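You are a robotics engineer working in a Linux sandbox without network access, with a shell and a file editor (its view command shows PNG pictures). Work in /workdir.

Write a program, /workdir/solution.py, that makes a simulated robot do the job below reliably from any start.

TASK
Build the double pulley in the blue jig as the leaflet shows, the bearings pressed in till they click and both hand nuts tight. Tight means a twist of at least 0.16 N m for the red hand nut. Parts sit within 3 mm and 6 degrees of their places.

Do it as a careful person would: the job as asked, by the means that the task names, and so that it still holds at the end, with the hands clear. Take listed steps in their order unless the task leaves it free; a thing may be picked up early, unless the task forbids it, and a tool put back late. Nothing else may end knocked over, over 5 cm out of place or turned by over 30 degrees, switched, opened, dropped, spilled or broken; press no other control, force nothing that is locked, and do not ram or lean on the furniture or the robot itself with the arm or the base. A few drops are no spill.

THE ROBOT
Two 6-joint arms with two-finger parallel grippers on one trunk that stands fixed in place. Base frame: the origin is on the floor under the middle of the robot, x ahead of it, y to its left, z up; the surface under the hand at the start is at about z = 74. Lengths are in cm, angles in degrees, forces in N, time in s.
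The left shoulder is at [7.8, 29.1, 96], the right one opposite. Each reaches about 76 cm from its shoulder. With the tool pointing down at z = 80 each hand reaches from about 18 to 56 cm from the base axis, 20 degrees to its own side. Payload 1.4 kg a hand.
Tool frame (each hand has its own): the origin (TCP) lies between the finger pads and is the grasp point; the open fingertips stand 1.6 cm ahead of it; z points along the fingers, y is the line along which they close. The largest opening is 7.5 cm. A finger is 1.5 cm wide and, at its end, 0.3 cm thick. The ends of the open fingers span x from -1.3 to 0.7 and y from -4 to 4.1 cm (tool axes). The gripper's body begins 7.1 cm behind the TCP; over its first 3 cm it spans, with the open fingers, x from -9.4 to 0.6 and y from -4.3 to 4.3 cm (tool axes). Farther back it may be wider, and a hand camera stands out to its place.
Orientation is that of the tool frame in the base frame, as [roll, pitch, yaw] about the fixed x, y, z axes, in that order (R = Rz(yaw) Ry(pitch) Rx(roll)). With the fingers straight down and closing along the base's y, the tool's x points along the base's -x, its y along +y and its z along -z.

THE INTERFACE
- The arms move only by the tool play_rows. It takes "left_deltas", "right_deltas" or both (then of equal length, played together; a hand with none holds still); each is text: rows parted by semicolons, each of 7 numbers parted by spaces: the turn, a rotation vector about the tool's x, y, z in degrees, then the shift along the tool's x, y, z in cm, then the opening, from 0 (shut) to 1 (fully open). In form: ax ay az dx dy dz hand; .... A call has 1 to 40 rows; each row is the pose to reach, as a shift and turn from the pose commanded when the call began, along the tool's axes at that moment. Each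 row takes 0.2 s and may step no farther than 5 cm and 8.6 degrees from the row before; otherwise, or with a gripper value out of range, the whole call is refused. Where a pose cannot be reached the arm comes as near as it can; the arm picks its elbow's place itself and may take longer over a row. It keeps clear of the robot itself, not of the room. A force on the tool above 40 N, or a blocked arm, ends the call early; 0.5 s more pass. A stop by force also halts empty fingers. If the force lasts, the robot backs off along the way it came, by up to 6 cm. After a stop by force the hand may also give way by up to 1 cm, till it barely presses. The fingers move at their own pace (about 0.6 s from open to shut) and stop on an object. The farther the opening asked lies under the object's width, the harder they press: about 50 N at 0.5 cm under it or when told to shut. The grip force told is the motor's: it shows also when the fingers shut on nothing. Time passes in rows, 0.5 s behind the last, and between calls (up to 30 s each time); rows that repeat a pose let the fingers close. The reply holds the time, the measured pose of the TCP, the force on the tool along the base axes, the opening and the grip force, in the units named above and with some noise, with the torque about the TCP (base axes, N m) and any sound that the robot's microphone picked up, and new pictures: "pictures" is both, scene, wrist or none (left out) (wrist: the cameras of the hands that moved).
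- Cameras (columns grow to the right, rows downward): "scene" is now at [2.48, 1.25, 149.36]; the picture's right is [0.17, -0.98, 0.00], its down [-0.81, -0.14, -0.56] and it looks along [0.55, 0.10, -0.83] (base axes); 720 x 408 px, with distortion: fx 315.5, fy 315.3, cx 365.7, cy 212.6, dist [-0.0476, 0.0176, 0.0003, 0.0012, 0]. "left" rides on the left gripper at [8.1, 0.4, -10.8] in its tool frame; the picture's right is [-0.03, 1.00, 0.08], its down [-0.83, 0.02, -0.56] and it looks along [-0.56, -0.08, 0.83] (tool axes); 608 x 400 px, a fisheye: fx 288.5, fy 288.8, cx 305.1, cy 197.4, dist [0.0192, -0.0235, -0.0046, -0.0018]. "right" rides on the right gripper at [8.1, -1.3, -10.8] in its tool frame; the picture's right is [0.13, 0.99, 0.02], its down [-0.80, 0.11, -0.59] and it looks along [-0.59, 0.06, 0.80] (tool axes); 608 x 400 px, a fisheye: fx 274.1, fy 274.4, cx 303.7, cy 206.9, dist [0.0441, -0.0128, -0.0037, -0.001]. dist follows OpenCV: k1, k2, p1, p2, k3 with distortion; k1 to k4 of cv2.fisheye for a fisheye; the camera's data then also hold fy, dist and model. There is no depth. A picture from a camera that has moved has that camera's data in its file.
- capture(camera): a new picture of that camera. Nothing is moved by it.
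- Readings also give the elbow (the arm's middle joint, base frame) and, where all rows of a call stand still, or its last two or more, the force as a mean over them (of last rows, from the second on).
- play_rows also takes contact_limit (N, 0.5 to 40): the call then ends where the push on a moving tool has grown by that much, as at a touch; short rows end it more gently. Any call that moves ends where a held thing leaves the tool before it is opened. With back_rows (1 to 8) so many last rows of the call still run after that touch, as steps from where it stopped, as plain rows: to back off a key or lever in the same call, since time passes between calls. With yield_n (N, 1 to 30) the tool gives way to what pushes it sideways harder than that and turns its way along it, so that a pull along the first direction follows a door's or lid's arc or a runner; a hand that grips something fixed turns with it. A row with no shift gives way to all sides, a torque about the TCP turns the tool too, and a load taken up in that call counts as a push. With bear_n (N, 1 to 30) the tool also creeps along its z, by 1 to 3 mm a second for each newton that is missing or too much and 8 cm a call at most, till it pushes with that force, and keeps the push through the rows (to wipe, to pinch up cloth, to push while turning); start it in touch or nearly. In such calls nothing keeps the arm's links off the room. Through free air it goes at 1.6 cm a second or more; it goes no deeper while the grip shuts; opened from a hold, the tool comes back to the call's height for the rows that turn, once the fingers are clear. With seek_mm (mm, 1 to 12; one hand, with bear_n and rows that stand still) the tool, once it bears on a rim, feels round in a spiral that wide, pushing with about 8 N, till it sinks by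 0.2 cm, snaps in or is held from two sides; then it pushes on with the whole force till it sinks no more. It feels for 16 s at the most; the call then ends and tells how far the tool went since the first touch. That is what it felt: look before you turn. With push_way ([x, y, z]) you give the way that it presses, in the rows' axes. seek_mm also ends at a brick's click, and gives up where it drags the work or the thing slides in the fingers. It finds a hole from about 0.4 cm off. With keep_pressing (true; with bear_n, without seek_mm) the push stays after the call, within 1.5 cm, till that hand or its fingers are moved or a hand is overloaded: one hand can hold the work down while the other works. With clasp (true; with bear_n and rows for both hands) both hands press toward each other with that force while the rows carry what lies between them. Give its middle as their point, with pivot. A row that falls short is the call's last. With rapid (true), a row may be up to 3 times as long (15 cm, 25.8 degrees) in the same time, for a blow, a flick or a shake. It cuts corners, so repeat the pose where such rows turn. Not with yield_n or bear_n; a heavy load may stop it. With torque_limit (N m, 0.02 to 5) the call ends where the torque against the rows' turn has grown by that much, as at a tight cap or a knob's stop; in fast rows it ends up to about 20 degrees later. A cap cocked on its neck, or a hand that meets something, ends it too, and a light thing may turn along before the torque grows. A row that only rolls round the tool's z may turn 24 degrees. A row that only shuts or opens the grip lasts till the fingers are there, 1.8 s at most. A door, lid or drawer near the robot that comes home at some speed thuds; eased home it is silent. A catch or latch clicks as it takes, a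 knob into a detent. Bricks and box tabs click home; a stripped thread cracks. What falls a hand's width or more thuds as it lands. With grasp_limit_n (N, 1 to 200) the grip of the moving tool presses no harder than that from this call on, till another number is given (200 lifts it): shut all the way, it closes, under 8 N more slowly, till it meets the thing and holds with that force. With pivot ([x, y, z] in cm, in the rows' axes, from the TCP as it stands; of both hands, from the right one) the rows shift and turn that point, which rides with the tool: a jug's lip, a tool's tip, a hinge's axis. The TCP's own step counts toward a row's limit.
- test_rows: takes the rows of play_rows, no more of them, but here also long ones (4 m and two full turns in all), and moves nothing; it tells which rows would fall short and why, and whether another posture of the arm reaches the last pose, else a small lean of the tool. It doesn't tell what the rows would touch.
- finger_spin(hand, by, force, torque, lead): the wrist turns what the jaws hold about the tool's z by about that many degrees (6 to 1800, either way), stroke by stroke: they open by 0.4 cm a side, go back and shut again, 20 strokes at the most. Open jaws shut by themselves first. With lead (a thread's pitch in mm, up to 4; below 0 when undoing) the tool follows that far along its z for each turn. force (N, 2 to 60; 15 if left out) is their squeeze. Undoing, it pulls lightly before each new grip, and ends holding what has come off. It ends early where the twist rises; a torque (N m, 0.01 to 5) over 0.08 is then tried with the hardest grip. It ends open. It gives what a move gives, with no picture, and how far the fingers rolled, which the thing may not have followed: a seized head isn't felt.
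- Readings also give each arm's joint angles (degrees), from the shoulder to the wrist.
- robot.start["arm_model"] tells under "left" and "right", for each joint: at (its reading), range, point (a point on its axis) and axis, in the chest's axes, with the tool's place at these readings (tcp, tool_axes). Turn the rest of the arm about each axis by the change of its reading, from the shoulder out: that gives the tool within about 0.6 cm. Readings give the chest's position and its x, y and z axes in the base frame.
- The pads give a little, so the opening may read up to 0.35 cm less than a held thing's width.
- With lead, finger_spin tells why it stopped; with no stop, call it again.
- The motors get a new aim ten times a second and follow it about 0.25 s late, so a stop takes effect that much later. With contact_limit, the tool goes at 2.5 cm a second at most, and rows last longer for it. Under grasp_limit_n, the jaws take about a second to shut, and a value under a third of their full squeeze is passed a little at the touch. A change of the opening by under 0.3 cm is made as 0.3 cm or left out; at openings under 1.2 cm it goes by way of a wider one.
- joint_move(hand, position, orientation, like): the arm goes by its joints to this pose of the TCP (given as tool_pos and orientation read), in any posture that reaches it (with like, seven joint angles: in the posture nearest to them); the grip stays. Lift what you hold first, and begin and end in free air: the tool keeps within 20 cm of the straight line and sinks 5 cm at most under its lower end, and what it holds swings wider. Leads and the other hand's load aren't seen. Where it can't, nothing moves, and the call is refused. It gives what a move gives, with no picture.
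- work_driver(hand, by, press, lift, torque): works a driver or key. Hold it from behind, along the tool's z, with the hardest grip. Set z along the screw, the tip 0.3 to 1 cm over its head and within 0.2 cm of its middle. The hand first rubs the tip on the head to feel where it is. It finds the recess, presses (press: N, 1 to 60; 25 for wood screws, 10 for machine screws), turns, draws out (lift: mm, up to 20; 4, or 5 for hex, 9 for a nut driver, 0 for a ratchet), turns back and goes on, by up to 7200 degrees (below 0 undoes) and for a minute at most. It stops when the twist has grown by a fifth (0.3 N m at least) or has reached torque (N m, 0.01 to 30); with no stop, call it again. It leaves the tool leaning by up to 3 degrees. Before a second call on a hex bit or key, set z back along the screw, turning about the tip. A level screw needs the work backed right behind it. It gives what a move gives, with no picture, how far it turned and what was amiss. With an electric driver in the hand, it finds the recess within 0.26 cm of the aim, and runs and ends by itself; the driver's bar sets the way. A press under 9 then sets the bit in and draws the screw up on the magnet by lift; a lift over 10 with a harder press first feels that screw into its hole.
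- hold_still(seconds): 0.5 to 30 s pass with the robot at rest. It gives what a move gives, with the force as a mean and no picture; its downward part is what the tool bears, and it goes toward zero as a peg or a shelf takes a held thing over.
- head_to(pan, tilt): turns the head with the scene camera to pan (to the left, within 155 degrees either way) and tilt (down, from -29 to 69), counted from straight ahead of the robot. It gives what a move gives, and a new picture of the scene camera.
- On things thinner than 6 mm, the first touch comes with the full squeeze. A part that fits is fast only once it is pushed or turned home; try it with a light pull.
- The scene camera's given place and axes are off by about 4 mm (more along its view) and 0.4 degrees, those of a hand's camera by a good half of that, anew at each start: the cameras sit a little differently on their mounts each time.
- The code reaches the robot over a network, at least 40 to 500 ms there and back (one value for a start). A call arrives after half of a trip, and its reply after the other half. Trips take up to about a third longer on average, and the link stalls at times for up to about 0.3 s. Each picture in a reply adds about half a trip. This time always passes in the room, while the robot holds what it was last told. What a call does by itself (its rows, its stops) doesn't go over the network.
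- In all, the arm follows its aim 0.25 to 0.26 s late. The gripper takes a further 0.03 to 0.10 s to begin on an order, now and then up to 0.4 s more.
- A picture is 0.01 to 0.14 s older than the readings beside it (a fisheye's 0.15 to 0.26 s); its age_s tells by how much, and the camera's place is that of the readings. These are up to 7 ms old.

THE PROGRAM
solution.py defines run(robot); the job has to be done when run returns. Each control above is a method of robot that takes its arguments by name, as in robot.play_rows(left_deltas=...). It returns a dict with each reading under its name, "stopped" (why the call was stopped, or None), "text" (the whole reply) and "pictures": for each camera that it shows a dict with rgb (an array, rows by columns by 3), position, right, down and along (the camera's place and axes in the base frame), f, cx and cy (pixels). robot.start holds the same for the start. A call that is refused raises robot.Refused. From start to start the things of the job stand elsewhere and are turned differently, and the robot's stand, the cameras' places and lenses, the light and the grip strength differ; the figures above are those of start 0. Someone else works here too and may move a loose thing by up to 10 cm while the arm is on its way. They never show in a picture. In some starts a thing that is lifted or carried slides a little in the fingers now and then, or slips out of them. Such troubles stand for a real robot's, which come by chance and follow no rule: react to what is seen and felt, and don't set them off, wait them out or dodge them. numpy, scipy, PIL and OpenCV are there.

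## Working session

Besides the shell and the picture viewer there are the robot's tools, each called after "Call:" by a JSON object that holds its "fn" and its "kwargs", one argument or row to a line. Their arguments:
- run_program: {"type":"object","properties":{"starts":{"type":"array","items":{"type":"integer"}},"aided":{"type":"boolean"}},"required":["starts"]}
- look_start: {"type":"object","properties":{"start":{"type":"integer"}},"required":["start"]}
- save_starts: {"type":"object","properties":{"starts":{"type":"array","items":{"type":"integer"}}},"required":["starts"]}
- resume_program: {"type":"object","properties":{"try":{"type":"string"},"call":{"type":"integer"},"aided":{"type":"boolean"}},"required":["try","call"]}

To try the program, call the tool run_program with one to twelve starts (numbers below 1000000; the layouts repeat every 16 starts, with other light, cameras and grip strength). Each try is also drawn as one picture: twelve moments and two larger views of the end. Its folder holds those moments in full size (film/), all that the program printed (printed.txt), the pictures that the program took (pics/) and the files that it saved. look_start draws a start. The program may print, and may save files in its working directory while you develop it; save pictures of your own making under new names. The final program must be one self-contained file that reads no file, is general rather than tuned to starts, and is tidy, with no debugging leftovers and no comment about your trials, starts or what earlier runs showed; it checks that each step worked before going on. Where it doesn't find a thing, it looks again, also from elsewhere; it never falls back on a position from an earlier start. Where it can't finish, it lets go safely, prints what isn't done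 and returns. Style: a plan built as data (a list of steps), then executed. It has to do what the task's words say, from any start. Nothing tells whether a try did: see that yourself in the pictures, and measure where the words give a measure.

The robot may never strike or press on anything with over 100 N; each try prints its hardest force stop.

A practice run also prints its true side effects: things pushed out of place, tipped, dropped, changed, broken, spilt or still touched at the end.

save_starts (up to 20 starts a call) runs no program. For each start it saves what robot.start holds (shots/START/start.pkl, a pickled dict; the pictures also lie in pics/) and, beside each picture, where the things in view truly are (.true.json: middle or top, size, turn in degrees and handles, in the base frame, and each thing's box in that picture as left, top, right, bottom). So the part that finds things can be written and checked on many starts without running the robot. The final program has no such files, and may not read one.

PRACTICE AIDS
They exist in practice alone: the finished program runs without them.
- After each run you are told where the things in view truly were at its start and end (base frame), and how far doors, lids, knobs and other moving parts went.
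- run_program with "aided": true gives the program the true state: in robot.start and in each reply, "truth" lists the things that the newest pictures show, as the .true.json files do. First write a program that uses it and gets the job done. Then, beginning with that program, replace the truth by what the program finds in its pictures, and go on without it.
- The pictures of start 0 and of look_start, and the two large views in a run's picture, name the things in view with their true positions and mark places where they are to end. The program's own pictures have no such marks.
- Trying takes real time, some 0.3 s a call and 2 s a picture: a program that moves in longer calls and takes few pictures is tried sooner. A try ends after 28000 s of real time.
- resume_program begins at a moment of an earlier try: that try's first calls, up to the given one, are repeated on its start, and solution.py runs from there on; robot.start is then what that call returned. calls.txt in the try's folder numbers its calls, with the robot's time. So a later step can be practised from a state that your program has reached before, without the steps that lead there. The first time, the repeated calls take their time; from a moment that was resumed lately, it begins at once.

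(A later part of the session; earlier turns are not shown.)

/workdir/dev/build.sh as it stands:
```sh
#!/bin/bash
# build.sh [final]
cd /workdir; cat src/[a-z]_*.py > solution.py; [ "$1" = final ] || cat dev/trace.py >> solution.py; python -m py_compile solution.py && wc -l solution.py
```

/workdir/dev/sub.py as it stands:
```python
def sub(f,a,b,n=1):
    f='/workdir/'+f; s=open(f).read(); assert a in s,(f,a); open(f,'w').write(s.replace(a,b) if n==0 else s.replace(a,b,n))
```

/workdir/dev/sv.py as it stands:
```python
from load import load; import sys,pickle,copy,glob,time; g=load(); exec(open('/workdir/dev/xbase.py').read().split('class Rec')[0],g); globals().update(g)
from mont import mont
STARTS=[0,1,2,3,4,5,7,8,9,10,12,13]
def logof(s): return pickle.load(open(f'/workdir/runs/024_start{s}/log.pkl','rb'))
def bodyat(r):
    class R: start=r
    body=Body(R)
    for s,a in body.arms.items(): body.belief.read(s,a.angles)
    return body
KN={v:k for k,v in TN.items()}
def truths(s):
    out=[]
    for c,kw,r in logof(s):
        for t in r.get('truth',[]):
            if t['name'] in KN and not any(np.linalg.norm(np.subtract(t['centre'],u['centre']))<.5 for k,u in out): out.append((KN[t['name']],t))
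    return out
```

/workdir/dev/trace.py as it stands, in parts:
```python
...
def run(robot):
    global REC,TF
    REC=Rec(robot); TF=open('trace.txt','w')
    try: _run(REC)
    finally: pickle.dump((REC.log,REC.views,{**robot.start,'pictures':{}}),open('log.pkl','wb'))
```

```bash
cd /workdir
cut -c1-190 runs/025_start4/trace.txt | sed -n 1,135p
```

```text
0 STEP find the jig and the parts cpu 0 scale 0.960
9   found bear6 [49.17 1.82 74.33]
9   missing ['spac7', 'bear11', 'spac12']
14   found bear11 [41.34 -37.43 74.49]
14   found spac7 [46.70 -64.44 74.50]
14   missing ['spac12']
14 STEP bring out the parts that lie behind the jig cpu 13 scale 0.980
14 STEP lay the studded plate in the jig cpu 13 scale 0.980
14  take stud1 right cost 0.4 pitch 15 roll 0 at [52.58 -12.36] q [22 55 67 44 12 45] to [47.32 -42.19] [-16  38  93  33  -5 -27]
16   take     r stud1 q0.81/1.6/337  base[27.66 8.74 0.00] y-35.5 t0.0 pinch[-2.97 -3.75 12.32] op3.99 F-0 TRUE d[-0.4 -0.3 -0.2] t0
16   found spac12 [42.49 -20.06 74.44]
18   close_in r stud1 q0.78/0.7/343  base[27.67 8.75 0.00] y-35.6 t0.0 pinch[-3.21 -3.27 7.95] op3.99 F-2 TRUE d[-0.4 -0.3 -0.2] t0
20   close_in r stud1 q0.80/1.1/277  base[27.65 8.77 0.00] y-35.9 t0.0 pinch[-3.39 -3.35 2.96] op3.99 F-1 TRUE d[-0.4 -0.3 -0.2] t0
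22   close_in r stud1 q0.77/0.4/299  base[27.65 8.77 0.00] y-35.9 t0.0 pinch[-3.11 -3.15 3.42] op3.99 F1 TRUE d[-0.4 -0.3 -0.2] t0
24   grasp    r stud1 q0.77/0.8/303  base[27.65 8.78 0.00] y-35.4 t0.4 pinch[-3.21 -3.24 3.33] op0.87 F-0 TRUE d[-0.4 -0.3 -0.2] t0
26   take     r stud1 q0.74/1.8/305  base[27.74 8.72 2.85] y-35.3 t0.5 pinch[-3.23 -3.25 3.34] op0.87 F-2 TRUE d[-0.4 -0.3 -0.2] t0
29   fit      r stud1 q0.73/2.6/311  base[-0.01 -0.05 11.32] y-0.5 t0.6 pinch[-3.20 -3.22 3.42] op0.87 F-2 TRUE d[-0.5 -0.3 -0.2] t1
31   enter    r stud1 q0.71/2.4/334  base[-0.14 -0.04 2.83] y-0.2 t0.5 pinch[-3.18 -3.24 3.41] op0.87 F-1 TRUE d[-0.6 -0.2 -0.2] t1
33   enter    r stud1 q0.71/2.7/322  base[0.01 -0.01 1.98] y0.2 t0.2 pinch[-3.25 -3.25 3.37] op0.87 F-2 TRUE d[-0.5 -0.2 -0.2] t0
35   slide_do r stud1 q0.74/1.3/307  base[0.03 -0.09 1.97] y-0.1 t0.2 pinch[-3.27 -3.22 3.39] op0.87 F-3 TRUE d[-0.4 -0.2 -0.3] t0
38   confirm  r stud1 q0.80/1.1/328  base[0.04 -0.10 1.94] y-0.2 t0.3 pinch[-3.32 -3.21 10.32] op3.99 F1 TRUE d[-0.4 -0.2 -0.2] t0
38 STEP stand the guard on its pins cpu 19 scale 0.982
38  take guar2 right cost 0.3 pitch 15 roll 0 at [27.71 -48.72] q [-41  15 134  16  -7 -34] to [49.89 -38.15] [-10  40  88  35   7  23]
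40   take     r guar2 q0.90/1.1/134  base[-20.96 13.43 -1.95] y27.5 t0.2 pinch[-0.06 0.45 12.07] op3.50 F-0 TRUE d[-0.5 -0.1 -0.1] t0
42   close_in r guar2 q0.81/0.9/174  base[-20.96 13.42 -1.95] y27.6 t0.2 pinch[-0.17 0.17 5.55] op3.50 F-0 TRUE d[-0.5 -0.1 -0.1] t0
44   close_in r guar2 q0.82/0.9/196  base[-20.97 13.42 -1.95] y27.2 t0.2 pinch[-0.18 0.08 3.34] op3.50 F-1 TRUE d[-0.6 -0.1 -0.1] t0
46   close_in r guar2 q0.82/0.7/194  base[-20.96 13.42 -1.95] y27.2 t0.2 pinch[-0.04 0.04 3.46] op3.50 F0 TRUE d[-0.5 -0.1 -0.1] t0
48   grasp    r guar2 q0.78/0.6/151  base[-20.92 13.43 -1.95] y27.4 t0.5 pinch[-0.04 0.00 3.46] op1.29 F1 TRUE d[-0.5 -0.1 -0.2] t0
50   take     r guar2 q0.82/1.4/146  base[-20.92 13.31 1.18] y27.4 t0.7 pinch[-0.08 0.02 3.46] op1.29 F0 TRUE d[-0.5 -0.1 -0.3] t0
53   fit      r guar2 q0.90/0.7/150  base[-0.12 -0.10 9.97] y-0.1 t0.4 pinch[-0.06 0.01 3.47] op1.29 F-1 TRUE d[-0.5 -0.3 -0.2] t1
55   enter    r guar2 q0.87/1.2/147  base[0.16 0.06 2.53] y0.4 t0.3 pinch[-0.08 0.01 3.47] op1.29 F-1 TRUE d[-0.4 -0.2 -0.2] t1
57   enter    r guar2 q0.83/2.5/162  base[0.04 0.09 1.58] y-0.1 t0.2 pinch[-0.09 0.05 3.49] op1.29 F-0 TRUE d[-0.5 -0.3 -0.2] t0
59   slide_do r guar2 q0.87/2.7/151  base[-0.08 0.08 0.39] y-0.3 t0.5 pinch[-0.07 0.02 3.49] op1.29 F2 TRUE d[-0.5 -0.2 -0.2] t0
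62   confirm  r guar2 q0.90/0.8/148  base[-0.03 0.05 0.38] y0.5 t0.1 pinch[-0.16 -0.04 9.79] op3.50 F-1 TRUE d[-0.5 -0.2 -0.2] t0
62 STEP put the first bush on cpu 24 scale 0.985
62  take bush9 right cost 0.0 pitch 15 roll 0 at [40.70 -26.76] q [  6  28 121  14   1   1] to [52.13 -34.51] [-5 45 83 33  1 -1]
64   take     r bush9 q0.57/2.2/112  base[5.05 14.05 -1.98] y-50.8 t0.1 pinch[-0.08 -0.19 12.11] op3.50 F1 TRUE d[-0.5 -0.1 -0.1] t0
66   close_in r bush9 q0.67/2.0/168  base[5.05 14.05 -1.98] y-50.3 t0.1 pinch[-0.11 0.09 3.59] op3.50 F-1 TRUE d[-0.4 -0.1 -0.1] t0
68   close_in r bush9 q0.64/1.1/184  base[5.06 14.07 -1.98] y-49.7 t0.1 pinch[-0.11 -0.00 1.66] op3.50 F0 TRUE d[-0.5 -0.1 -0.1] t0
70   grasp    r bush9 q0.73/2.2/132  base[5.14 13.94 -1.97] y-49.7 t1.2 pinch[-0.03 -0.00 1.76] op1.63 F-1 TRUE d[-0.4 -0.1 -0.2] t0
72   take     r bush9 q0.76/1.1/131  base[5.13 13.94 1.02] y-49.7 t1.7 pinch[-0.04 -0.00 1.75] op1.63 F-1 TRUE d[-0.4 -0.1 -0.2] t0
75   fit      r bush9 q0.74/0.9/131  base[4.84 0.07 9.78] y-59.5 t0.7 pinch[-0.11 0.00 1.74] op1.63 F-1 TRUE d[-0.4 -0.3 -0.2] t2
77   enter    r bush9 q0.66/0.7/131  base[4.55 0.17 6.86] y-60.0 t0.3 pinch[-0.08 0.01 1.74] op1.63 F-0 TRUE d[-0.4 -0.3 -0.2] t1
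79   enter    r bush9 q0.70/1.0/131  base[4.51 0.18 6.41] y-59.6 t0.5 pinch[-0.07 0.00 1.75] op1.63 F1 TRUE d[-0.4 -0.3 -0.2] t1
81   enter    r bush9 q0.68/0.5/129  base[4.59 0.05 6.04] y-59.8 t0.2 pinch[-0.07 -0.00 1.74] op1.63 F0 TRUE d[-0.4 -0.3 -0.2] t1
83   slide_do r bush9 q0.65/2.2/113  base[4.59 0.05 0.42] y-59.8 t0.2 pinch[-0.05 -0.02 1.77] op1.63 F-0 TRUE d[-0.4 -0.3 -0.1] t1
86   confirm  r bush9 q0.61/2.2/112  base[4.56 0.10 0.54] y-59.8 t0.6 pinch[-0.03 -0.08 9.66] op3.53 F1 TRUE d[-0.5 -0.3 -0.0] t0
86 STEP put the second bush on cpu 29 scale 0.984
86  take bush4 right cost 1.6 pitch 25 roll 0 at [60.14 -49.92] q [-20  66  50  36  -1  -3] to [47.09 -42.00] [-16  32 109  11   2   3]
88   take     r bush4 q0.70/1.7/117  base[-4.34 -15.50 -2.04] y-57.1 t0.2 pinch[-0.98 0.16 11.95] op3.53 F-2 TRUE d[-0.5 -0.3 0.5] t0
90   close_in r bush4 q0.02/0.5/175 NO base[-4.34 -15.50 -2.04] y-57.1 t0.2 pinch[-0.03 -0.08 3.77] op3.53 F-0 TRUE d[7.0 5.9 0.5] t0
90 SETBACK the bush does not show between the fingers
93   found bush4 [53.03 -56.23 75.03]
93   found bear11 [41.28 -37.45 75.03]
93   found spac7 [42.49 -20.01 75.03]
93   found spac12 [46.74 -64.58 75.02]
93  take bush4 right cost 0.2 pitch 20 roll 0 at [52.64 -56.01] q [-29  59  63  35   3   6] to [47.15 -42.05] [-16  35 102  20   2   3]
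95   take     r bush4 q0.79/1.4/116  base[-13.80 -12.26 -2.01] y-63.1 t0.2 pinch[0.07 0.73 12.70] op3.50 F2 TRUE d[-0.7 -0.4 0.5] t0
97   close_in r bush4 q0.66/1.6/172  base[-13.76 -12.24 -2.01] y-62.8 t0.2 pinch[-0.05 -0.34 3.63] op3.50 F-1 TRUE d[-0.7 -0.3 0.5] t0
99   close_in r bush4 q0.63/0.5/187  base[-13.77 -12.23 -2.00] y-62.5 t0.2 pinch[-0.12 0.03 1.57] op3.50 F0 TRUE d[-0.7 -0.3 0.5] t0
101   close_in r bush4 q0.66/0.7/188  base[-13.76 -12.23 -2.00] y-62.9 t0.2 pinch[0.11 0.03 1.78] op3.50 F0 TRUE d[-0.7 -0.3 0.5] t0
103   grasp    r bush4 q0.68/0.9/135  base[-13.71 -12.25 -2.01] y-62.8 t0.2 pinch[-0.00 -0.01 1.71] op1.56 F1 TRUE d[-0.6 -0.3 0.4] t1
105   take     r bush4 q0.77/2.4/132  base[-13.69 -12.19 0.84] y-62.9 t0.4 pinch[-0.05 0.03 1.68] op1.56 F-1 TRUE d[-0.6 -0.2 0.4] t1
108   fit      r bush4 q0.78/1.5/137  base[-4.76 -0.03 9.40] y-45.5 t1.1 pinch[0.01 0.01 1.71] op1.56 F-0 TRUE d[-0.5 -0.2 0.5] t0
110   enter    r bush4 q0.68/2.3/149  base[-4.43 0.22 6.89] y-44.3 t0.7 pinch[-0.06 0.24 1.76] op1.56 F-1 TRUE d[-0.5 -0.2 0.4] t1
112   enter    r bush4 q0.72/3.2/139  base[-4.58 0.16 6.96] y-45.2 t1.0 pinch[-0.05 -0.07 1.76] op1.56 F-0 TRUE d[-0.5 -0.3 0.4] t1
114   enter    r bush4 q0.71/2.5/135  base[-4.58 0.03 5.90] y-45.7 t0.3 pinch[-0.08 -0.04 1.73] op1.56 F-0 TRUE d[-0.5 -0.3 0.5] t2
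116   slide_do r bush4 q0.65/5.0/122  base[-4.60 0.06 0.46] y-44.8 t0.5 pinch[-0.05 0.04 1.77] op1.56 F-1 TRUE d[-0.5 -0.1 0.5] t2
119   confirm  r bush4 q0.65/1.2/113  base[-4.65 0.03 0.52] y-44.8 t0.2 pinch[-0.04 0.18 9.80] op3.46 F0 TRUE d[-0.5 -0.2 0.6] t0
119 STEP put the first wheel on cpu 35 scale 0.986
119  take whee10 right cost 0.9 pitch 15 roll 0 at [34.89 -45.34] q [-28  25 126  10   3   4] to [52.09 -34.66] [ -5  45  82  37  -7 -31]
121   take     r whee10 q0.67/0.6/232  base[-14.14 8.95 -1.94] y-59.0 t0.2 pinch[-0.06 0.22 12.09] op7.49 F-0 TRUE d[-0.6 -0.2 0.4] t0
123   close_in r whee10 q0.71/1.3/327  base[-14.11 8.94 -1.94] y-58.9 t0.2 pinch[-0.10 -0.14 3.63] op7.49 F-0 TRUE d[-0.6 -0.2 0.5] t0
125   close_in r whee10 q0.63/1.2/353  base[-14.10 8.94 -1.94] y-59.0 t0.2 pinch[-0.19 -0.05 1.00] op7.49 F-1 TRUE d[-0.6 -0.2 0.5] t0
127   close_in r whee10 q0.65/1.1/352  base[-14.09 8.95 -1.94] y-58.9 t0.2 pinch[-0.04 -0.05 1.09] op7.49 F-0 TRUE d[-0.6 -0.2 0.5] t0
129   grasp    r whee10 q0.67/0.4/328  base[-14.12 8.94 -1.94] y-58.6 t0.0 pinch[-0.05 -0.04 1.10] op6.76 F0 TRUE d[-0.5 -0.1 0.5] t0
131   take     r whee10 q0.62/1.6/327  base[-14.13 8.83 1.11] y-58.3 t0.3 pinch[-0.07 -0.01 1.10] op6.76 F0 TRUE d[-0.6 -0.2 0.5] t0
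134   fit      r whee10 q0.72/2.0/328  base[4.42 -0.26 9.87] y-0.6 t0.8 pinch[-0.06 0.00 1.15] op6.76 F-1 TRUE d[-0.5 -0.3 0.6] t1
136   enter    r whee10 q0.61/5.0/332  base[4.74 0.14 6.84] y0.5 t0.2 pinch[-0.03 0.07 1.20] op6.76 F-2 TRUE d[-0.4 -0.2 0.5] t0
138   enter    r whee10 q0.60/3.1/331  base[4.70 0.09 5.80] y0.2 t0.1 pinch[-0.07 0.07 1.13] op6.76 F-2 TRUE d[-0.4 -0.3 0.4] t0
140   enter    r whee10 q0.61/2.6/282  base[4.36 0.07 2.92] y-0.2 t0.4 pinch[-0.06 0.03 1.15] op6.76 F-1 TRUE d[-0.5 -0.3 0.5] t1
142   enter    r whee10 q0.58/1.3/260  base[4.54 -0.01 1.97] y-0.1 t0.1 pinch[-0.09 0.03 1.14] op6.76 F-1 TRUE d[-0.4 -0.2 0.5] t0
144   slide_do r whee10 q0.59/1.5/234  base[4.52 0.04 1.23] y0.0 t0.1 pinch[-0.09 0.02 1.17] op6.76 F-1 TRUE d[-0.4 -0.2 0.4] t0
147   confirm  r whee10 q0.67/1.2/198  base[4.50 0.05 1.14] y0.2 t1.0 pinch[-0.16 0.08 9.06] op7.49 F-1 TRUE d[-0.3 -0.2 0.4] t0 !bush9:0.33/3 !bear6:0.29/2
147 STEP put the second wheel on cpu 42 scale 0.985
147  take whee5 right cost 6.3 pitch 40 roll 0 at [69.45 -26.50] q [ 5 69 52 16  5  7] to [46.94 -42.34] [-22  27 122  -6 -21 -27]
149   take     r whee5 q0.79/2.0/258  base[20.96 -11.01 -2.06] y-60.3 t0.2 pinch[-0.36 -0.47 12.52] op7.49 F0 TRUE d[-0.4 -0.4 0.5] t0
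151   close_in r whee5 q0.71/2.8/363  base[20.90 -11.04 -2.06] y-60.3 t0.2 pinch[0.01 0.13 3.82] op7.49 F0 TRUE d[-0.4 -0.5 0.5] t0
153   close_in r whee5 q0.64/4.1/381  base[20.85 -10.94 -2.06] y-60.1 t0.2 pinch[-0.02 0.16 1.41] op7.49 F-0 TRUE d[-0.5 -0.5 0.4] t0
155   grasp    r whee5 q0.63/1.7/366  base[20.93 -10.91 -2.09] y-60.2 t0.2 pinch[-0.05 -0.01 1.38] op6.80 F-0 TRUE d[-0.5 -0.4 0.4] t0
157   take     r whee5 q0.63/1.8/366  base[21.00 -11.03 0.85] y-60.4 t0.4 pinch[-0.05 -0.00 1.42] op6.80 F-1 TRUE d[-0.5 -0.4 0.5] t0
160   fit      r whee5 q0.57/1.7/369  base[-4.48 -0.05 9.46] y-45.3 t0.7 pinch[-0.06 -0.02 1.43] op6.80 F-0 TRUE d[-0.6 -0.3 0.5] t1
162   enter    r whee5 q0.59/1.1/369  base[-4.65 0.06 6.80] y-45.3 t0.5 pinch[-0.08 -0.03 1.42] op6.80 F-1 TRUE d[-0.6 -0.2 0.5] t1
164   enter    r whee5 q0.61/0.7/366  base[-4.59 -0.01 5.94] y-44.7 t0.2 pinch[-0.07 -0.02 1.41] op6.80 F-1 TRUE d[-0.6 -0.2 0.6] t1
166   enter    r whee5 q0.54/1.2/348  base[-4.65 0.09 2.95] y-45.1 t0.2 pinch[-0.08 -0.04 1.42] op6.80 F-1 TRUE d[-0.6 -0.3 0.5] t0 !jig0:0.39/3
168   enter    r whee5 q0.50/1.1/347  base[-4.55 0.09 2.37] y-45.0 t0.4 pinch[-0.08 -0.04 1.40] op6.80 F2 TRUE d[-0.6 -0.2 0.6] t0 !jig0:0.36/3 !bush4:0.40/2
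170   enter    r whee5 q0.49/0.9/348  base[-4.66 0.22 2.03] y-44.8 t0.7 pinch[-0.06 -0.04 1.38] op6.80 F-1 TRUE d[-0.6 -0.2 0.5] t1 !jig0:0.36/3
172   slide_do r whee5 q0.47/2.1/350  base[-4.67 0.00 1.33] y-45.0 t2.0 pinch[-0.03 -0.04 1.36] op6.80 F-0 TRUE d[-0.7 -0.2 0.6] t1 !jig0:0.35/2
175   confirm  r whee5 q0.68/1.8/268  base[-4.58 -0.09 1.19] y-45.2 t1.5 pinch[-0.14 -0.10 9.37] op7.49 F1 TRUE d[-0.4 -0.2 0.5] t0
175 STEP put the first bearing on cpu 47 scale 0.987
175  take bear6 right cost 2.4 pitch 20 roll 0 at [48.83 1.76] q [38 60 64 34 -1 -3] to [51.93 -34.48] [-5 39 90 28  0 -1]
177   take     r bear6 q0.94/1.0/64  base[34.27 22.41 -2.06] y-59.4 t0.2 pinch[0.16 -0.05 12.57] op3.99 F0 TRUE d[-0.2 -0.0 0.5] t0
179   close_in r bear6 q0.75/2.2/95  base[34.30 22.39 -2.06] y-59.5 t0.2 pinch[-0.18 0.14 2.41] op3.99 F0 TRUE d[-0.1 -0.0 0.5] t0
181   close_in r bear6 q0.64/2.6/101  base[34.34 22.36 -2.06] y-59.3 t0.2 pinch[-0.08 0.19 1.29] op3.99 F1 TRUE d[-0.1 -0.0 0.5] t0
183   close_in r bear6 q0.61/3.0/102  base[34.37 22.39 -2.06] y-59.5 t0.2 pinch[0.07 -0.10 1.13] op3.99 F3 TRUE d[-0.1 0.0 0.5] t0
185   grasp    r bear6 q0.57/3.2/101  base[34.46 22.29 -2.07] y-58.7 t0.6 pinch[-0.05 0.03 1.18] op2.39 F1 TRUE d[0.0 0.1 0.5] t0
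187   take     r bear6 q0.59/2.0/100  base[34.53 22.25 0.81] y-58.7 t0.4 pinch[-0.07 0.01 1.21] op2.39 F-1 TRUE d[0.1 0.1 0.4] t0
190   fit      r bear6 q0.62/2.4/101  base[4.76 0.21 9.31] y-104.3 t0.7 pinch[-0.10 0.01 1.25] op2.39 F-0 TRUE d[0.0 -0.3 0.2] t1 !bush9:0.29/2
192   enter    r bear6 q0.60/1.9/97  base[4.46 0.07 6.78] y-105.1 t0.5 pinch[-0.13 0.02 1.29] op2.39 F-1 TRUE d[0.0 -0.3 0.3] t1 !bush9:0.26/1
194   enter    r bear6 q0.59/3.7/93  base[4.43 0.03 6.12] y-104.7 t0.3 pinch[-0.16 -0.04 1.29] op2.39 F1 TRUE d[0.0 -0.4 0.2] t1 !bush9:0.26/2
196   slide_do r bear6 q0.57/3.4/95  base[4.57 -0.07 6.03] y-105.6 t1.0 pinch[-0.23 0.00 1.32] op2.39 F9 TRUE d[0.1 -0.3 0.1] t1
198   slide_do r bear6 q0.58/1.8/97  base[4.61 -0.23 6.02] y-105.0 t1.4 pinch[-0.27 0.01 1.33] op2.39 F14 TRUE d[0.2 -0.3 0.1] t1
200   slide_do r bear6 q0.57/2.0/95  base[4.68 -0.33 5.99] y-105.0 t1.7 pinch[-0.31 0.02 1.33] op2.39 F14 TRUE d[0.2 -0.3 0.1] t1 !bush9:0.22/1
200 SETBACK the bearing sticks on its way down
203   set_down r bear6 q0.73/1.8/98  base[5.32 19.35 9.41] y-87.5 t1.1 pinch[-0.21 0.01 1.34] op2.39 F-0 TRUE d[0.0 0.1 0.3] t2
205   set_down r bear6 q0.72/2.3/95  base[5.47 19.49 -0.99] y-87.0 t0.3 pinch[-0.20 0.03 1.32] op2.39 F0 TRUE d[0.0 0.1 0.2] t1 !jig0:0.38/4
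209   set_down r bear6 q0.61/3.6/64  base[5.07 19.76 -1.98] y-86.6 t0.2 pinch[0.25 0.02 12.38] op4.41 F-0 TRUE d[-0.4 -0.1 0.5] t0
209  take bear6 right cost 2.1 pitch 15 roll 0 at [36.05 -23.67] q [ 13  22 132   8   0  -1] to [52.18 -34.47] [-5 43 81 37  1 -1]
211   take     r bear6 q0.47/3.6/62  base[5.08 19.76 -1.99] y-86.7 t0.2 pinch[-0.01 -0.08 12.22] op4.03 F0 TRUE d[-0.4 -0.1 0.5] t0
213   close_in r bear6 q0.63/3.9/94  base[5.10 19.74 -1.99] y-86.2 t0.2 pinch[-0.08 0.02 2.49] op4.03 F-2 TRUE d[-0.4 -0.1 0.5] t0 !jig0:0.42/4
215   close_in r bear6 q0.75/2.1/101  base[5.09 19.75 -1.99] y-85.6 t0.2 pinch[-0.10 -0.06 0.97] op4.03 F1 TRUE d[-0.4 -0.1 0.5] t0 !jig0:0.38/7
217   grasp    r bear6 q0.72/2.7/101  base[5.13 19.65 -2.00] y-85.7 t0.2 pinch[-0.10 -0.00 1.06] op2.39 F-0 TRUE d[-0.4 0.0 0.5] t0 !jig0:0.37/7
219   take     r bear6 q0.72/2.2/98  base[5.20 19.59 0.93] y-85.7 t0.3 pinch[-0.13 -0.02 1.07] op2.39 F-0 TRUE d[-0.3 -0.1 0.5] t0
222   fit      r bear6 q0.52/3.5/93  base[5.12 -0.38 9.49] y-104.2 t0.6 pinch[-0.54 -0.00 1.44] op2.39 F0 TRUE d[0.1 -0.3 0.1] t1 !bush4:0.40/2 !bush9:0.37/2
224   enter    r bear6 q0.52/1.9/94  base[4.46 -0.02 6.77] y-104.4 t0.4 pinch[-0.62 -0.02 1.54] op2.39 F-0 TRUE d[0.2 -0.3 0.0] t0 !bush4:0.35/2 !bush9:0.29/2
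226   enter    r bear6 q0.52/1.2/94  base[4.50 0.04 5.87] y-104.6 t0.3 pinch[-0.66 -0.01 1.58] op2.39 F1 TRUE d[0.3 -0.3 -0.0] t0 !bush9:0.26/2
228   slide_do r bear6 q0.54/1.2/94  base[4.53 -0.02 5.80] y-104.5 t0.9 pinch[-0.72 -0.01 1.56] op2.39 F10 TRUE d[0.3 -0.4 -0.1] t1 !bush9:0.25/2
230   slide_do r bear6 q0.50/2.6/90  base[4.56 -0.14 5.76] y-104.7 t1.4 pinch[-0.78 -0.04 1.54] op2.39 F11 TRUE d[0.3 -0.4 -0.1] t1 !bush9:0.25/2
232   slide_do r bear6 q0.50/2.3/93  base[4.64 -0.19 5.78] y-105.4 t0.9 pinch[-0.76 -0.01 1.58] op2.39 F14 TRUE d[0.4 -0.3 -0.1] t1 !bush9:0.23/2
232 SETBACK the bearing sticks on its way down
235   set_down r bear6 q0.61/2.0/94  base[5.12 19.38 9.41] y-87.2 t0.6 pinch[-0.68 -0.01 1.58] op2.39 F-0 TRUE d[0.2 0.1 0.1] t1
237   set_down r bear6 q0.66/2.6/94  base[5.29 19.49 -0.97] y-87.5 t0.6 pinch[-0.65 -0.01 1.55] op2.39 F-0 TRUE d[0.2 0.1 0.0] t1
241   set_down r bear6 q0.49/3.8/62  base[4.95 19.71 -1.99] y-86.8 t0.2 pinch[-0.06 -0.02 12.24] op4.41 F1 TRUE d[-0.4 -0.0 0.5] t0
241  take bear6 right cost 2.0 pitch 15 roll 0 at [36.15 -23.74] q [ 13  22 132   8   0  -1] to [52.26 -34.46] [-5 43 81 37  1  0]
243   take     r bear6 q0.56/3.5/62  base[4.96 19.73 -1.99] y-87.0 t0.2 pinch[-0.15 0.08 12.11] op3.99 F-0 TRUE d[-0.4 -0.0 0.5] t0
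```

```bash
cd /workdir && ls && wc -l src/*.py && cat dev/build.sh
```

```text
__pycache__
dev
pics
runs
shots
solution.py
src
src_old
start0
   77 src/a_geometry.py
   86 src/b_shapes.py
   72 src/b_sizes.py
   51 src/c_picture.py
  177 src/d_tracking.py
   57 src/e_kinematics.py
  224 src/f_belief.py
  193 src/g_robot.py
   92 src/h_eyes.py
  139 src/i_search.py
   95 src/j_workplace.py
  175 src/k_planner.py
  328 src/l_skills.py
   55 src/m_plan.py
 1821 total
#!/bin/bash
# build.sh [final]
cd /workdir; cat src/[a-z]_*.py > solution.py; [ "$1" = final ] || cat dev/trace.py >> solution.py; python -m py_compile solution.py && wc -l solution.py
```

```bash
cd /workdir && cat src/l_skills.py src/m_plan.py
```

```text
# --------------------------------------------------------------------------------------
# Handling the parts.
# --------------------------------------------------------------------------------------


@dataclass
class Seat:
    """Heights of a part's foot over the studded plate's: where it ends, where it has to find
    a pin or a rim on its way down, and how far short of its end the fingers let it go."""
    height: float
    mouths: tuple
    fall: float = 0.0


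SEATS = {
    PLATE: Seat(0.0, (0.36,)),
    GUARD: Seat(PLATE_TOP, (2.05,)),
    BUSH: Seat(PLATE_TOP, (STUD_TOP,)),
    WHEEL: Seat(1.2, (STUD_TOP, 2.55)),
    BEARING: Seat(2.72, (STUD_TOP,), fall=0.5),
    SPACER: Seat(3.65, (STUD_TOP,)),
    COVER: Seat(4.65, (STUD_TOP,)),
    NUT: Seat(6.0, (STUD_TOP,)),
}
NUT_HOME = 5.05
ON_BEARING = Grip(BEARING.height, 0.0, 1.4)
IN_FINGERS = np.r_[0.02, 0.01, 0.02, np.radians([0.4, 1.0, 0.4])]


class Fitter:
    def __init__(self, robot):
        self.body = Body(robot)
        self.belief, self.workplace = self.body.belief, Workplace(self.body)
        self.fitted = {}

    # Looking.

    def watch(self, arm, thing, stir=spread(0.04, 0.0, 0.0, 0.6)):
        view = View(self.body, arm.side)
        view.follow(thing, stir)
        return view

    def watch_load(self, arm):
        """Make sure that the held thing is still there, and see how it sits in the fingers."""
        if not self.holds(arm):
            raise Setback(f"the {arm.held.kind.name} slipped out of the fingers")
        View(self.body, arm.side).follow(arm.held, IN_FINGERS, arm.place @ pose(PINCH))

    @staticmethod
    def holds(arm):
        return arm.held is not None and arm.opening > arm.held_width - 0.45

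    def survey(self):
        self.workplace.survey()

    # Taking and leaving.

    def take(self, carry):
        thing, arm, name = carry.thing, self.body.use(carry.side), carry.thing.kind.name
        planned = self.belief.place(thing) @ carry.hold
        arm.travel(planned, carry.grip.gap)
        self.workplace.review(self.watch(arm, thing))
        if thing.missing or np.abs(difference(self.belief.place(thing) @ carry.hold, planned) / spread(1.5, 1.5, 15, 15)).max() > 1:
            raise Setback(f"the {name} is not where it was")
        self.close_in(arm, thing, carry.hold, (thing.kind.height - carry.grip.low) + 0.8)
        self.grasp(arm, thing, carry.grip)
        arm.glide(arm.within_reach(shifted(arm.place, 3 * Z)), stride=0.7)
        self.watch_load(arm)

    def close_in(self, arm, thing, hold, clearance):
        """Bring the open fingers down around a thing, checking the way by eye."""
        height = clearance
        for _ in range(9):
            arm.glide(shifted(self.belief.place(thing) @ hold, height * Z), stride=1.0 if height else 0.5)
            if not self.watch(arm, thing).shows(thing):
                thing.missing = True
                raise Setback(f"the {thing.kind.name} does not show between the fingers")
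            error = difference(arm.place, self.belief.place(thing) @ hold)[:3]
            if not height and np.abs(error).max() < 0.13 + 0.02 * _:
                return
            blocked = np.abs(error[:2]).max() > 0.35 + 0.05 * _ if height else error[2] > 0.6
            height = clearance if blocked else 0.0
        raise Setback(f"the fingers do not get round the {thing.kind.name}")

    def grasp(self, arm, thing, grip):
        arm.shut()
        if abs(arm.opening - grip.width * self.belief.scale) > 0.35:
            width = arm.opening
            arm.open(grip.gap)
            raise Setback(f"the fingers shut to {width:.1f} cm, which does not suit the {thing.kind.name}")
        self.belief.hand_over(thing, arm.side)
        arm.held, arm.held_width, pinch = thing, arm.opening, pose(apply(arm.place, PINCH))
        self.belief.unsettle(thing, spread(0.12, 0.02, 0.7, 3.0), pinch)
        View(self.body, arm.side).follow(thing, spread(0.03, 0.01, 0.3, 1.2), pinch)

    def release(self, arm, carrier, gap):
        thing = arm.held
        self.belief.hand_over(thing, carrier)
        arm.open(gap)
        return thing

    def set_down(self, arm, place):
        """Stand the held thing on the table."""
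        arm.travel(place @ inverse(arm.load))
        for height, stride in ((1.2, 1.0), (-0.1, 0.25)):
            self.watch_load(arm)
            arm.glide(shifted(place @ inverse(arm.load), height * Z), stride)
        thing = self.release(arm, None, arm.held_width + 2.0)
        self.belief.lay(thing, pose(self.belief.place(thing)[:3, 3] * [1, 1, 0], place[:3, :3]))
        arm.rise()
        self.workplace.review(self.watch(arm, thing))

    def gather(self):
        """Move the parts that the pulley would later bar the hand from."""
        for thing in self.workplace.loose():
            if thing.missing or thing.kind is PLATE:
                continue
            now, later = Planner(self.workplace), Planner(self.workplace, finished=True)
            place = self.belief.place(thing)
            if later.carry(thing, place, place).cost > now.carry(thing, place, place).cost + 12:
                carry = now.relay(thing, self.seat(thing.kind, 0), later)
                if carry.cost < UNFIT:
                    self.take(carry)
                    self.set_down(self.body.arms[carry.side], carry.goal)

    # Fitting.

    @property
    def base(self):
        return self.fitted.get((PLATE, 0), self.workplace.jig)

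    def seat_estimate(self, kind, stud, height=None):
        height = (SEATS[kind].height if height is None else height) + (FLOOR if self.base.kind is JIG else 0)
        return self.belief.frame(self.base) @ self.belief.scaled(pose([stud * STUD, 0, height]))

    def seat(self, kind, stud, height=None):
        return self.seat_estimate(kind, stud, height).place

    def fetch(self, kind, stud):
        """Get a part of a kind into a hand that can bring it to its seat, if need be by way of the table."""
        for _ in range(3):
            things = self.workplace.supply(kind)
            planner, seat = Planner(self.workplace), self.seat(kind, stud, SEATS[kind].height + SEATS[kind].fall)
            direct = min((planner.carry(thing, self.belief.place(thing), seat) for thing in things), key=lambda c: c.cost)
            relay = planner.relay(direct.thing, seat, planner)
            if min(direct.cost, relay.cost) > UNFIT:
                direct.thing.missing = True
                raise Setback(f"no hand can get at the {kind.name}")
            if direct.cost <= relay.cost:
                self.take(direct)
                return self.body.arms[direct.side], inverse(seat) @ direct.goal, direct.grip
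            self.take(relay)
            self.set_down(self.body.arms[relay.side], relay.goal)
        raise Setback(f"the {kind.name} does not come within reach")

    def fit(self, kind, stud):
        """Put a part of a kind on its seat: on one of the studs (1 or -1) or midway between them (0)."""
        arm, turned, grip = self.fetch(kind, stud)
        thing, seat = arm.held, SEATS[kind]

        def goal(height):
            return self.seat(kind, stud, height) @ turned

        arm.travel(goal(seat.height) @ inverse(arm.load))
        self.watch_load(arm)
        for mouth in seat.mouths:
            self.enter(arm, goal, mouth)
        self.slide_down(arm, goal, seat.height + seat.fall)
        if kind is NUT:
            arm.orbit(arm.place, goal(seat.height)[:3, 3], -30, rate=4, push=1.5)
        self.release(arm, None, grip.gap)
        self.belief.put(thing, None, self.belief.frame(None).inverse() @ self.seat_estimate(kind, stud)
                        @ Estimate(pose(axes=turn(Z, heading(self.belief.relative(thing, self.base).place[:3, 0])))))
        self.belief.unsettle(thing, spread(0.1, 0.2, 1.5, 1.5))
        arm.rise()
        self.confirm(arm, thing, stud)

    def offset(self, thing, goal):
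        return difference(self.belief.place(thing), goal)

    def enter(self, arm, goal, mouth):
        """Lower the held thing past a height at which it has to find a pin or a rim."""
        thing = arm.held
        for attempt in range(5):
            for _ in range(3):
                arm.glide(goal(mouth + 0.6) @ inverse(arm.load))
                self.watch_base(arm)
                if np.abs(self.offset(thing, goal(mouth))[:2]).max() < 0.25:
                    break
            arm.glide(goal(mouth - 0.45) @ inverse(arm.load), stride=0.15)
            self.watch_base(arm)
            if self.offset(thing, goal(mouth))[2] > -0.22:
                arm.rub(goal(mouth) @ inverse(arm.load), push=1.5, radius=0.35 + 0.05 * attempt,
                        twist=min(12 / thing.kind.reach, 5) if thing.kind.period == 180 else 0)
                self.watch_base(arm)
            if self.offset(thing, goal(mouth))[2] <= -0.22 and np.abs(self.offset(thing, goal(mouth))[:2]).max() < 0.6:
                return
        raise Setback(f"the {thing.kind.name} does not go on")

    def watch_base(self, arm):
        """Look at the held thing and at the studded plate, which has some play in the jig."""
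        if self.base.kind is PLATE:
            self.belief.unsettle(self.base, spread(0.04, 0, 0, 0.3))
        self.watch_load(arm)

    def slide_down(self, arm, goal, height):
        for push in (0, 2.0, 4.0):
            if push:
                arm.rub(goal(height) @ inverse(arm.load), push, radius=0.15, twist=0, turns=2)
            else:
                arm.glide(goal(height) @ inverse(arm.load), stride=0.3)
            self.watch_base(arm)
            if self.offset(arm.held, goal(height))[2] < 0.35:
                return
        raise Setback(f"the {arm.held.kind.name} sticks on its way down")

    def confirm(self, arm, thing, stud):
        """See that a thing has come to lie on its seat, and count it as part of the pulley."""
        if self.base.kind is PLATE:
            self.belief.unsettle(self.base, spread(0.06, 0, 0, 0.4))
        shown = self.watch(arm, thing, spread(0.03, 0.05, 0.4, 0.5)).shows(thing)
        seated = self.seat_estimate(thing.kind, stud).inverse() @ self.belief.frame(thing)
        if not shown or np.abs(seated.place[:3, 3]).max() > 0.27 or tilt(seated.place) > 16 / thing.kind.reach:
            thing.missing = not shown
            raise Setback(f"the {thing.kind.name} does not lie on its seat")
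        errors = np.r_[seated.place[:3, 3], np.cross(Z, seated.place[:3, 2])[:2]]
        noise = spread(0.2 if thing.kind is PLATE else 0.05, 0.1 if thing.kind is NUT else 0.04, 0.4, 0)[:5]
        self.belief.learn(seated.slope[:5] / noise[:, None], -errors / noise)
        self.belief.hand_over(thing, self.base)
        self.fitted[thing.kind, stud] = thing

    # Pressing the bearings in.

    def press(self, stud):
        """Push a bearing down, with a fingertip on either side of the stud, until it clicks."""
        bearing, tip = self.fitted[BEARING, stud], FINGERTIPS[0] - 0.15 * X
        _, side, pitch, yaw = Planner(self.workplace).sweep(self.belief.place(bearing), ON_BEARING, 0)
        arm, axes, clicks = self.body.use(side), tool_axes(yaw, pitch), self.body.clicks

        def over(height):
            top = self.seat(BEARING, stud, SEATS[BEARING].height + BEARING.height)[:3, 3]
            return pose(top + height * Z - axes @ tip, axes)

        arm.travel(over(0), 2.8)
        self.watch(arm, self.base)
        for _ in range(4):
            arm.glide(over(0.6), stride=0.7)
            self.watch(arm, self.base)
            if np.abs(difference(arm.place, over(0))[:2]).max() < 0.15:
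                break
        arm.gap = ON_BEARING.gap
        arm.glide(over(0), stride=0.15)
        angles, force, stopped = arm.angles, 0, None
        while force < 32 and self.body.clicks == clicks and not stopped:
            stopped = arm.play_angles([angles + arm.strain(angles, -(force + more) * Z, tip) for more in (1.3, 2.7, 4)])
            force += 4
        arm.play_angles([angles + arm.strain(angles, -less * Z, tip) for less in np.linspace(0 if stopped else force, 0, 8)[1:]])
        self.belief.unsettle(bearing, spread(0.02, 0.08, 0.5, 0))
        arm.open(2.8)
        arm.rise()
        if self.body.clicks == clicks:
            raise Setback("the bearing did not click")

    # Screwing the nuts down.

    def tighten(self, stud):
        nut, grip = self.fitted[NUT, stud], GRIPS[NUT][0]
        planner, place = Planner(self.workplace), self.belief.place(nut)
        span = 144 if planner.sweep(place, grip, 144)[0] < planner.sweep(place, grip, 72)[0] + 4 else 72
        _, side, pitch, first = planner.sweep(place, grip, span)
        arm, snug = self.body.use(side), False

        def hold(yaw):
            return pose(self.belief.place(nut)[:3, 3]) @ grip.hold(self.belief.scale, yaw, pitch)

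        def aligned():
            return first - 28 + wrapped(heading(self.belief.place(nut)[:3, 0]) - first + 28, NUT.period)

        arm.travel(hold(aligned()), grip.gap)
        for _ in range(3600 // span):
            self.watch(arm, nut, spread(0.01, 0.03, 0.1, 1.5))
            for _ in range(3):
                arm.glide(hold(aligned()))
                if np.abs(difference(arm.place, hold(aligned()))[:3]).max() < 0.25:
                    break
            yaw = aligned()
            arm.shut()
            if abs(arm.opening - grip.width * self.belief.scale) > 0.35:
                raise Setback("the fingers missed the hand nut")
            before = arm.place
            stopped = arm.orbit(hold(yaw), self.belief.place(nut)[:3, 3], max(first - span - yaw - 10, -38) if snug else first - span - yaw,
                                rate=1 if snug else 4, push=1.5, torque_limit=0.4 if snug else 0.2)
            twist = abs(arm.sensed("moment")[2])
            by = np.degrees(difference(arm.place, before)[5])
            self.belief.put(nut, self.base, self.belief.relative(nut, self.base) @ Estimate(pose(by / 2400 * Z, turn(Z, by))))
            self.belief.unsettle(self.base, spread(0.06, 0, 0, 0.5))
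            arm.open(grip.gap)
            if snug and twist > 0.3 and self.belief.relative(nut, self.base).place[2, 3] < (NUT_HOME + 0.2) * self.belief.scale:
                arm.rise()
                return
            snug = bool(stopped)
            arm.orbit(hold(yaw + by), self.belief.place(nut)[:3, 3], aligned() - yaw - by, rate=7)
        raise Setback("the hand nut does not get tight")

    # Ending.

    def let_go(self):
        """Leave both hands empty and clear of everything."""
        for arm in self.body.arms.values():
            if self.holds(arm):
                planner = Planner(self.workplace)
                places = np.array([place @ pose(axes=turn(Z, yaw)) for place in planner.free_places(arm.held.kind)
                                   for yaw in np.arange(0, 360, arm.held.kind.period or 30)])
                costs = [planner.costs(arm.side, place @ inverse(arm.load), arm.held_width + 2, 2.5) for place in places]
                self.set_down(arm, places[np.argmin(costs)])
            elif arm.held:
                thing = self.release(arm, None, 3.0)
                self.belief.lay(thing, pose(self.belief.place(thing)[:3, 3] * [1, 1, 0]))
                thing.missing = True
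            elif not arm.gap:
                arm.open(arm.opening + 2)
            arm.rise()

    def withdraw(self):
        for arm in self.body.arms.values():
            arm.park()


# --------------------------------------------------------------------------------------
# The plan, in the leaflet's order.
# --------------------------------------------------------------------------------------

TRIES = 7


@dataclass
class Step:
    text: str
    action: object
    arguments: tuple = ()


def build_plan():
    def on_both_studs(text, action, *arguments):
        return [Step(text.format(name), action, (*arguments, stud)) for name, stud in (("first", 1), ("second", -1))]

    return [
        Step("find the jig and the parts", Fitter.survey),
        Step("bring out the parts that lie behind the jig", Fitter.gather),
        Step("lay the studded plate in the jig", Fitter.fit, (PLATE, 0)),
        Step("stand the guard on its pins", Fitter.fit, (GUARD, 0)),
        *on_both_studs("put the {} bush on", Fitter.fit, BUSH),
        *on_both_studs("put the {} wheel on", Fitter.fit, WHEEL),
        *on_both_studs("put the {} bearing on", Fitter.fit, BEARING),
        *on_both_studs("press the {} bearing in till it clicks", Fitter.press),
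        *on_both_studs("put the {} spacer on", Fitter.fit, SPACER),
        Step("lay the drilled plate on", Fitter.fit, (COVER, 0)),
        *on_both_studs("put the {} hand nut on", Fitter.fit, NUT),
        *on_both_studs("tighten the {} hand nut", Fitter.tighten),
        Step("take the hands away", Fitter.withdraw),
    ]


def carry_out(fitter, step):
    """Try a step until it works, beginning each try with empty hands. Returns whether it did."""
    for _ in range(TRIES):
        try:
            fitter.let_go()
            step.action(fitter, *step.arguments)
            return True
        except Setback as setback:
            print(f"To {step.text}: {setback}.")
    return False


def run(robot):
    fitter, plan = Fitter(robot), build_plan()
    for index, step in enumerate(plan):
        if not carry_out(fitter, step):
            carry_out(fitter, plan[-1])
            print("Not done:", "; ".join(left.text for left in plan[index:-1] or plan[-1:]) + ".")
            return
    print("The pulley is built.")
```

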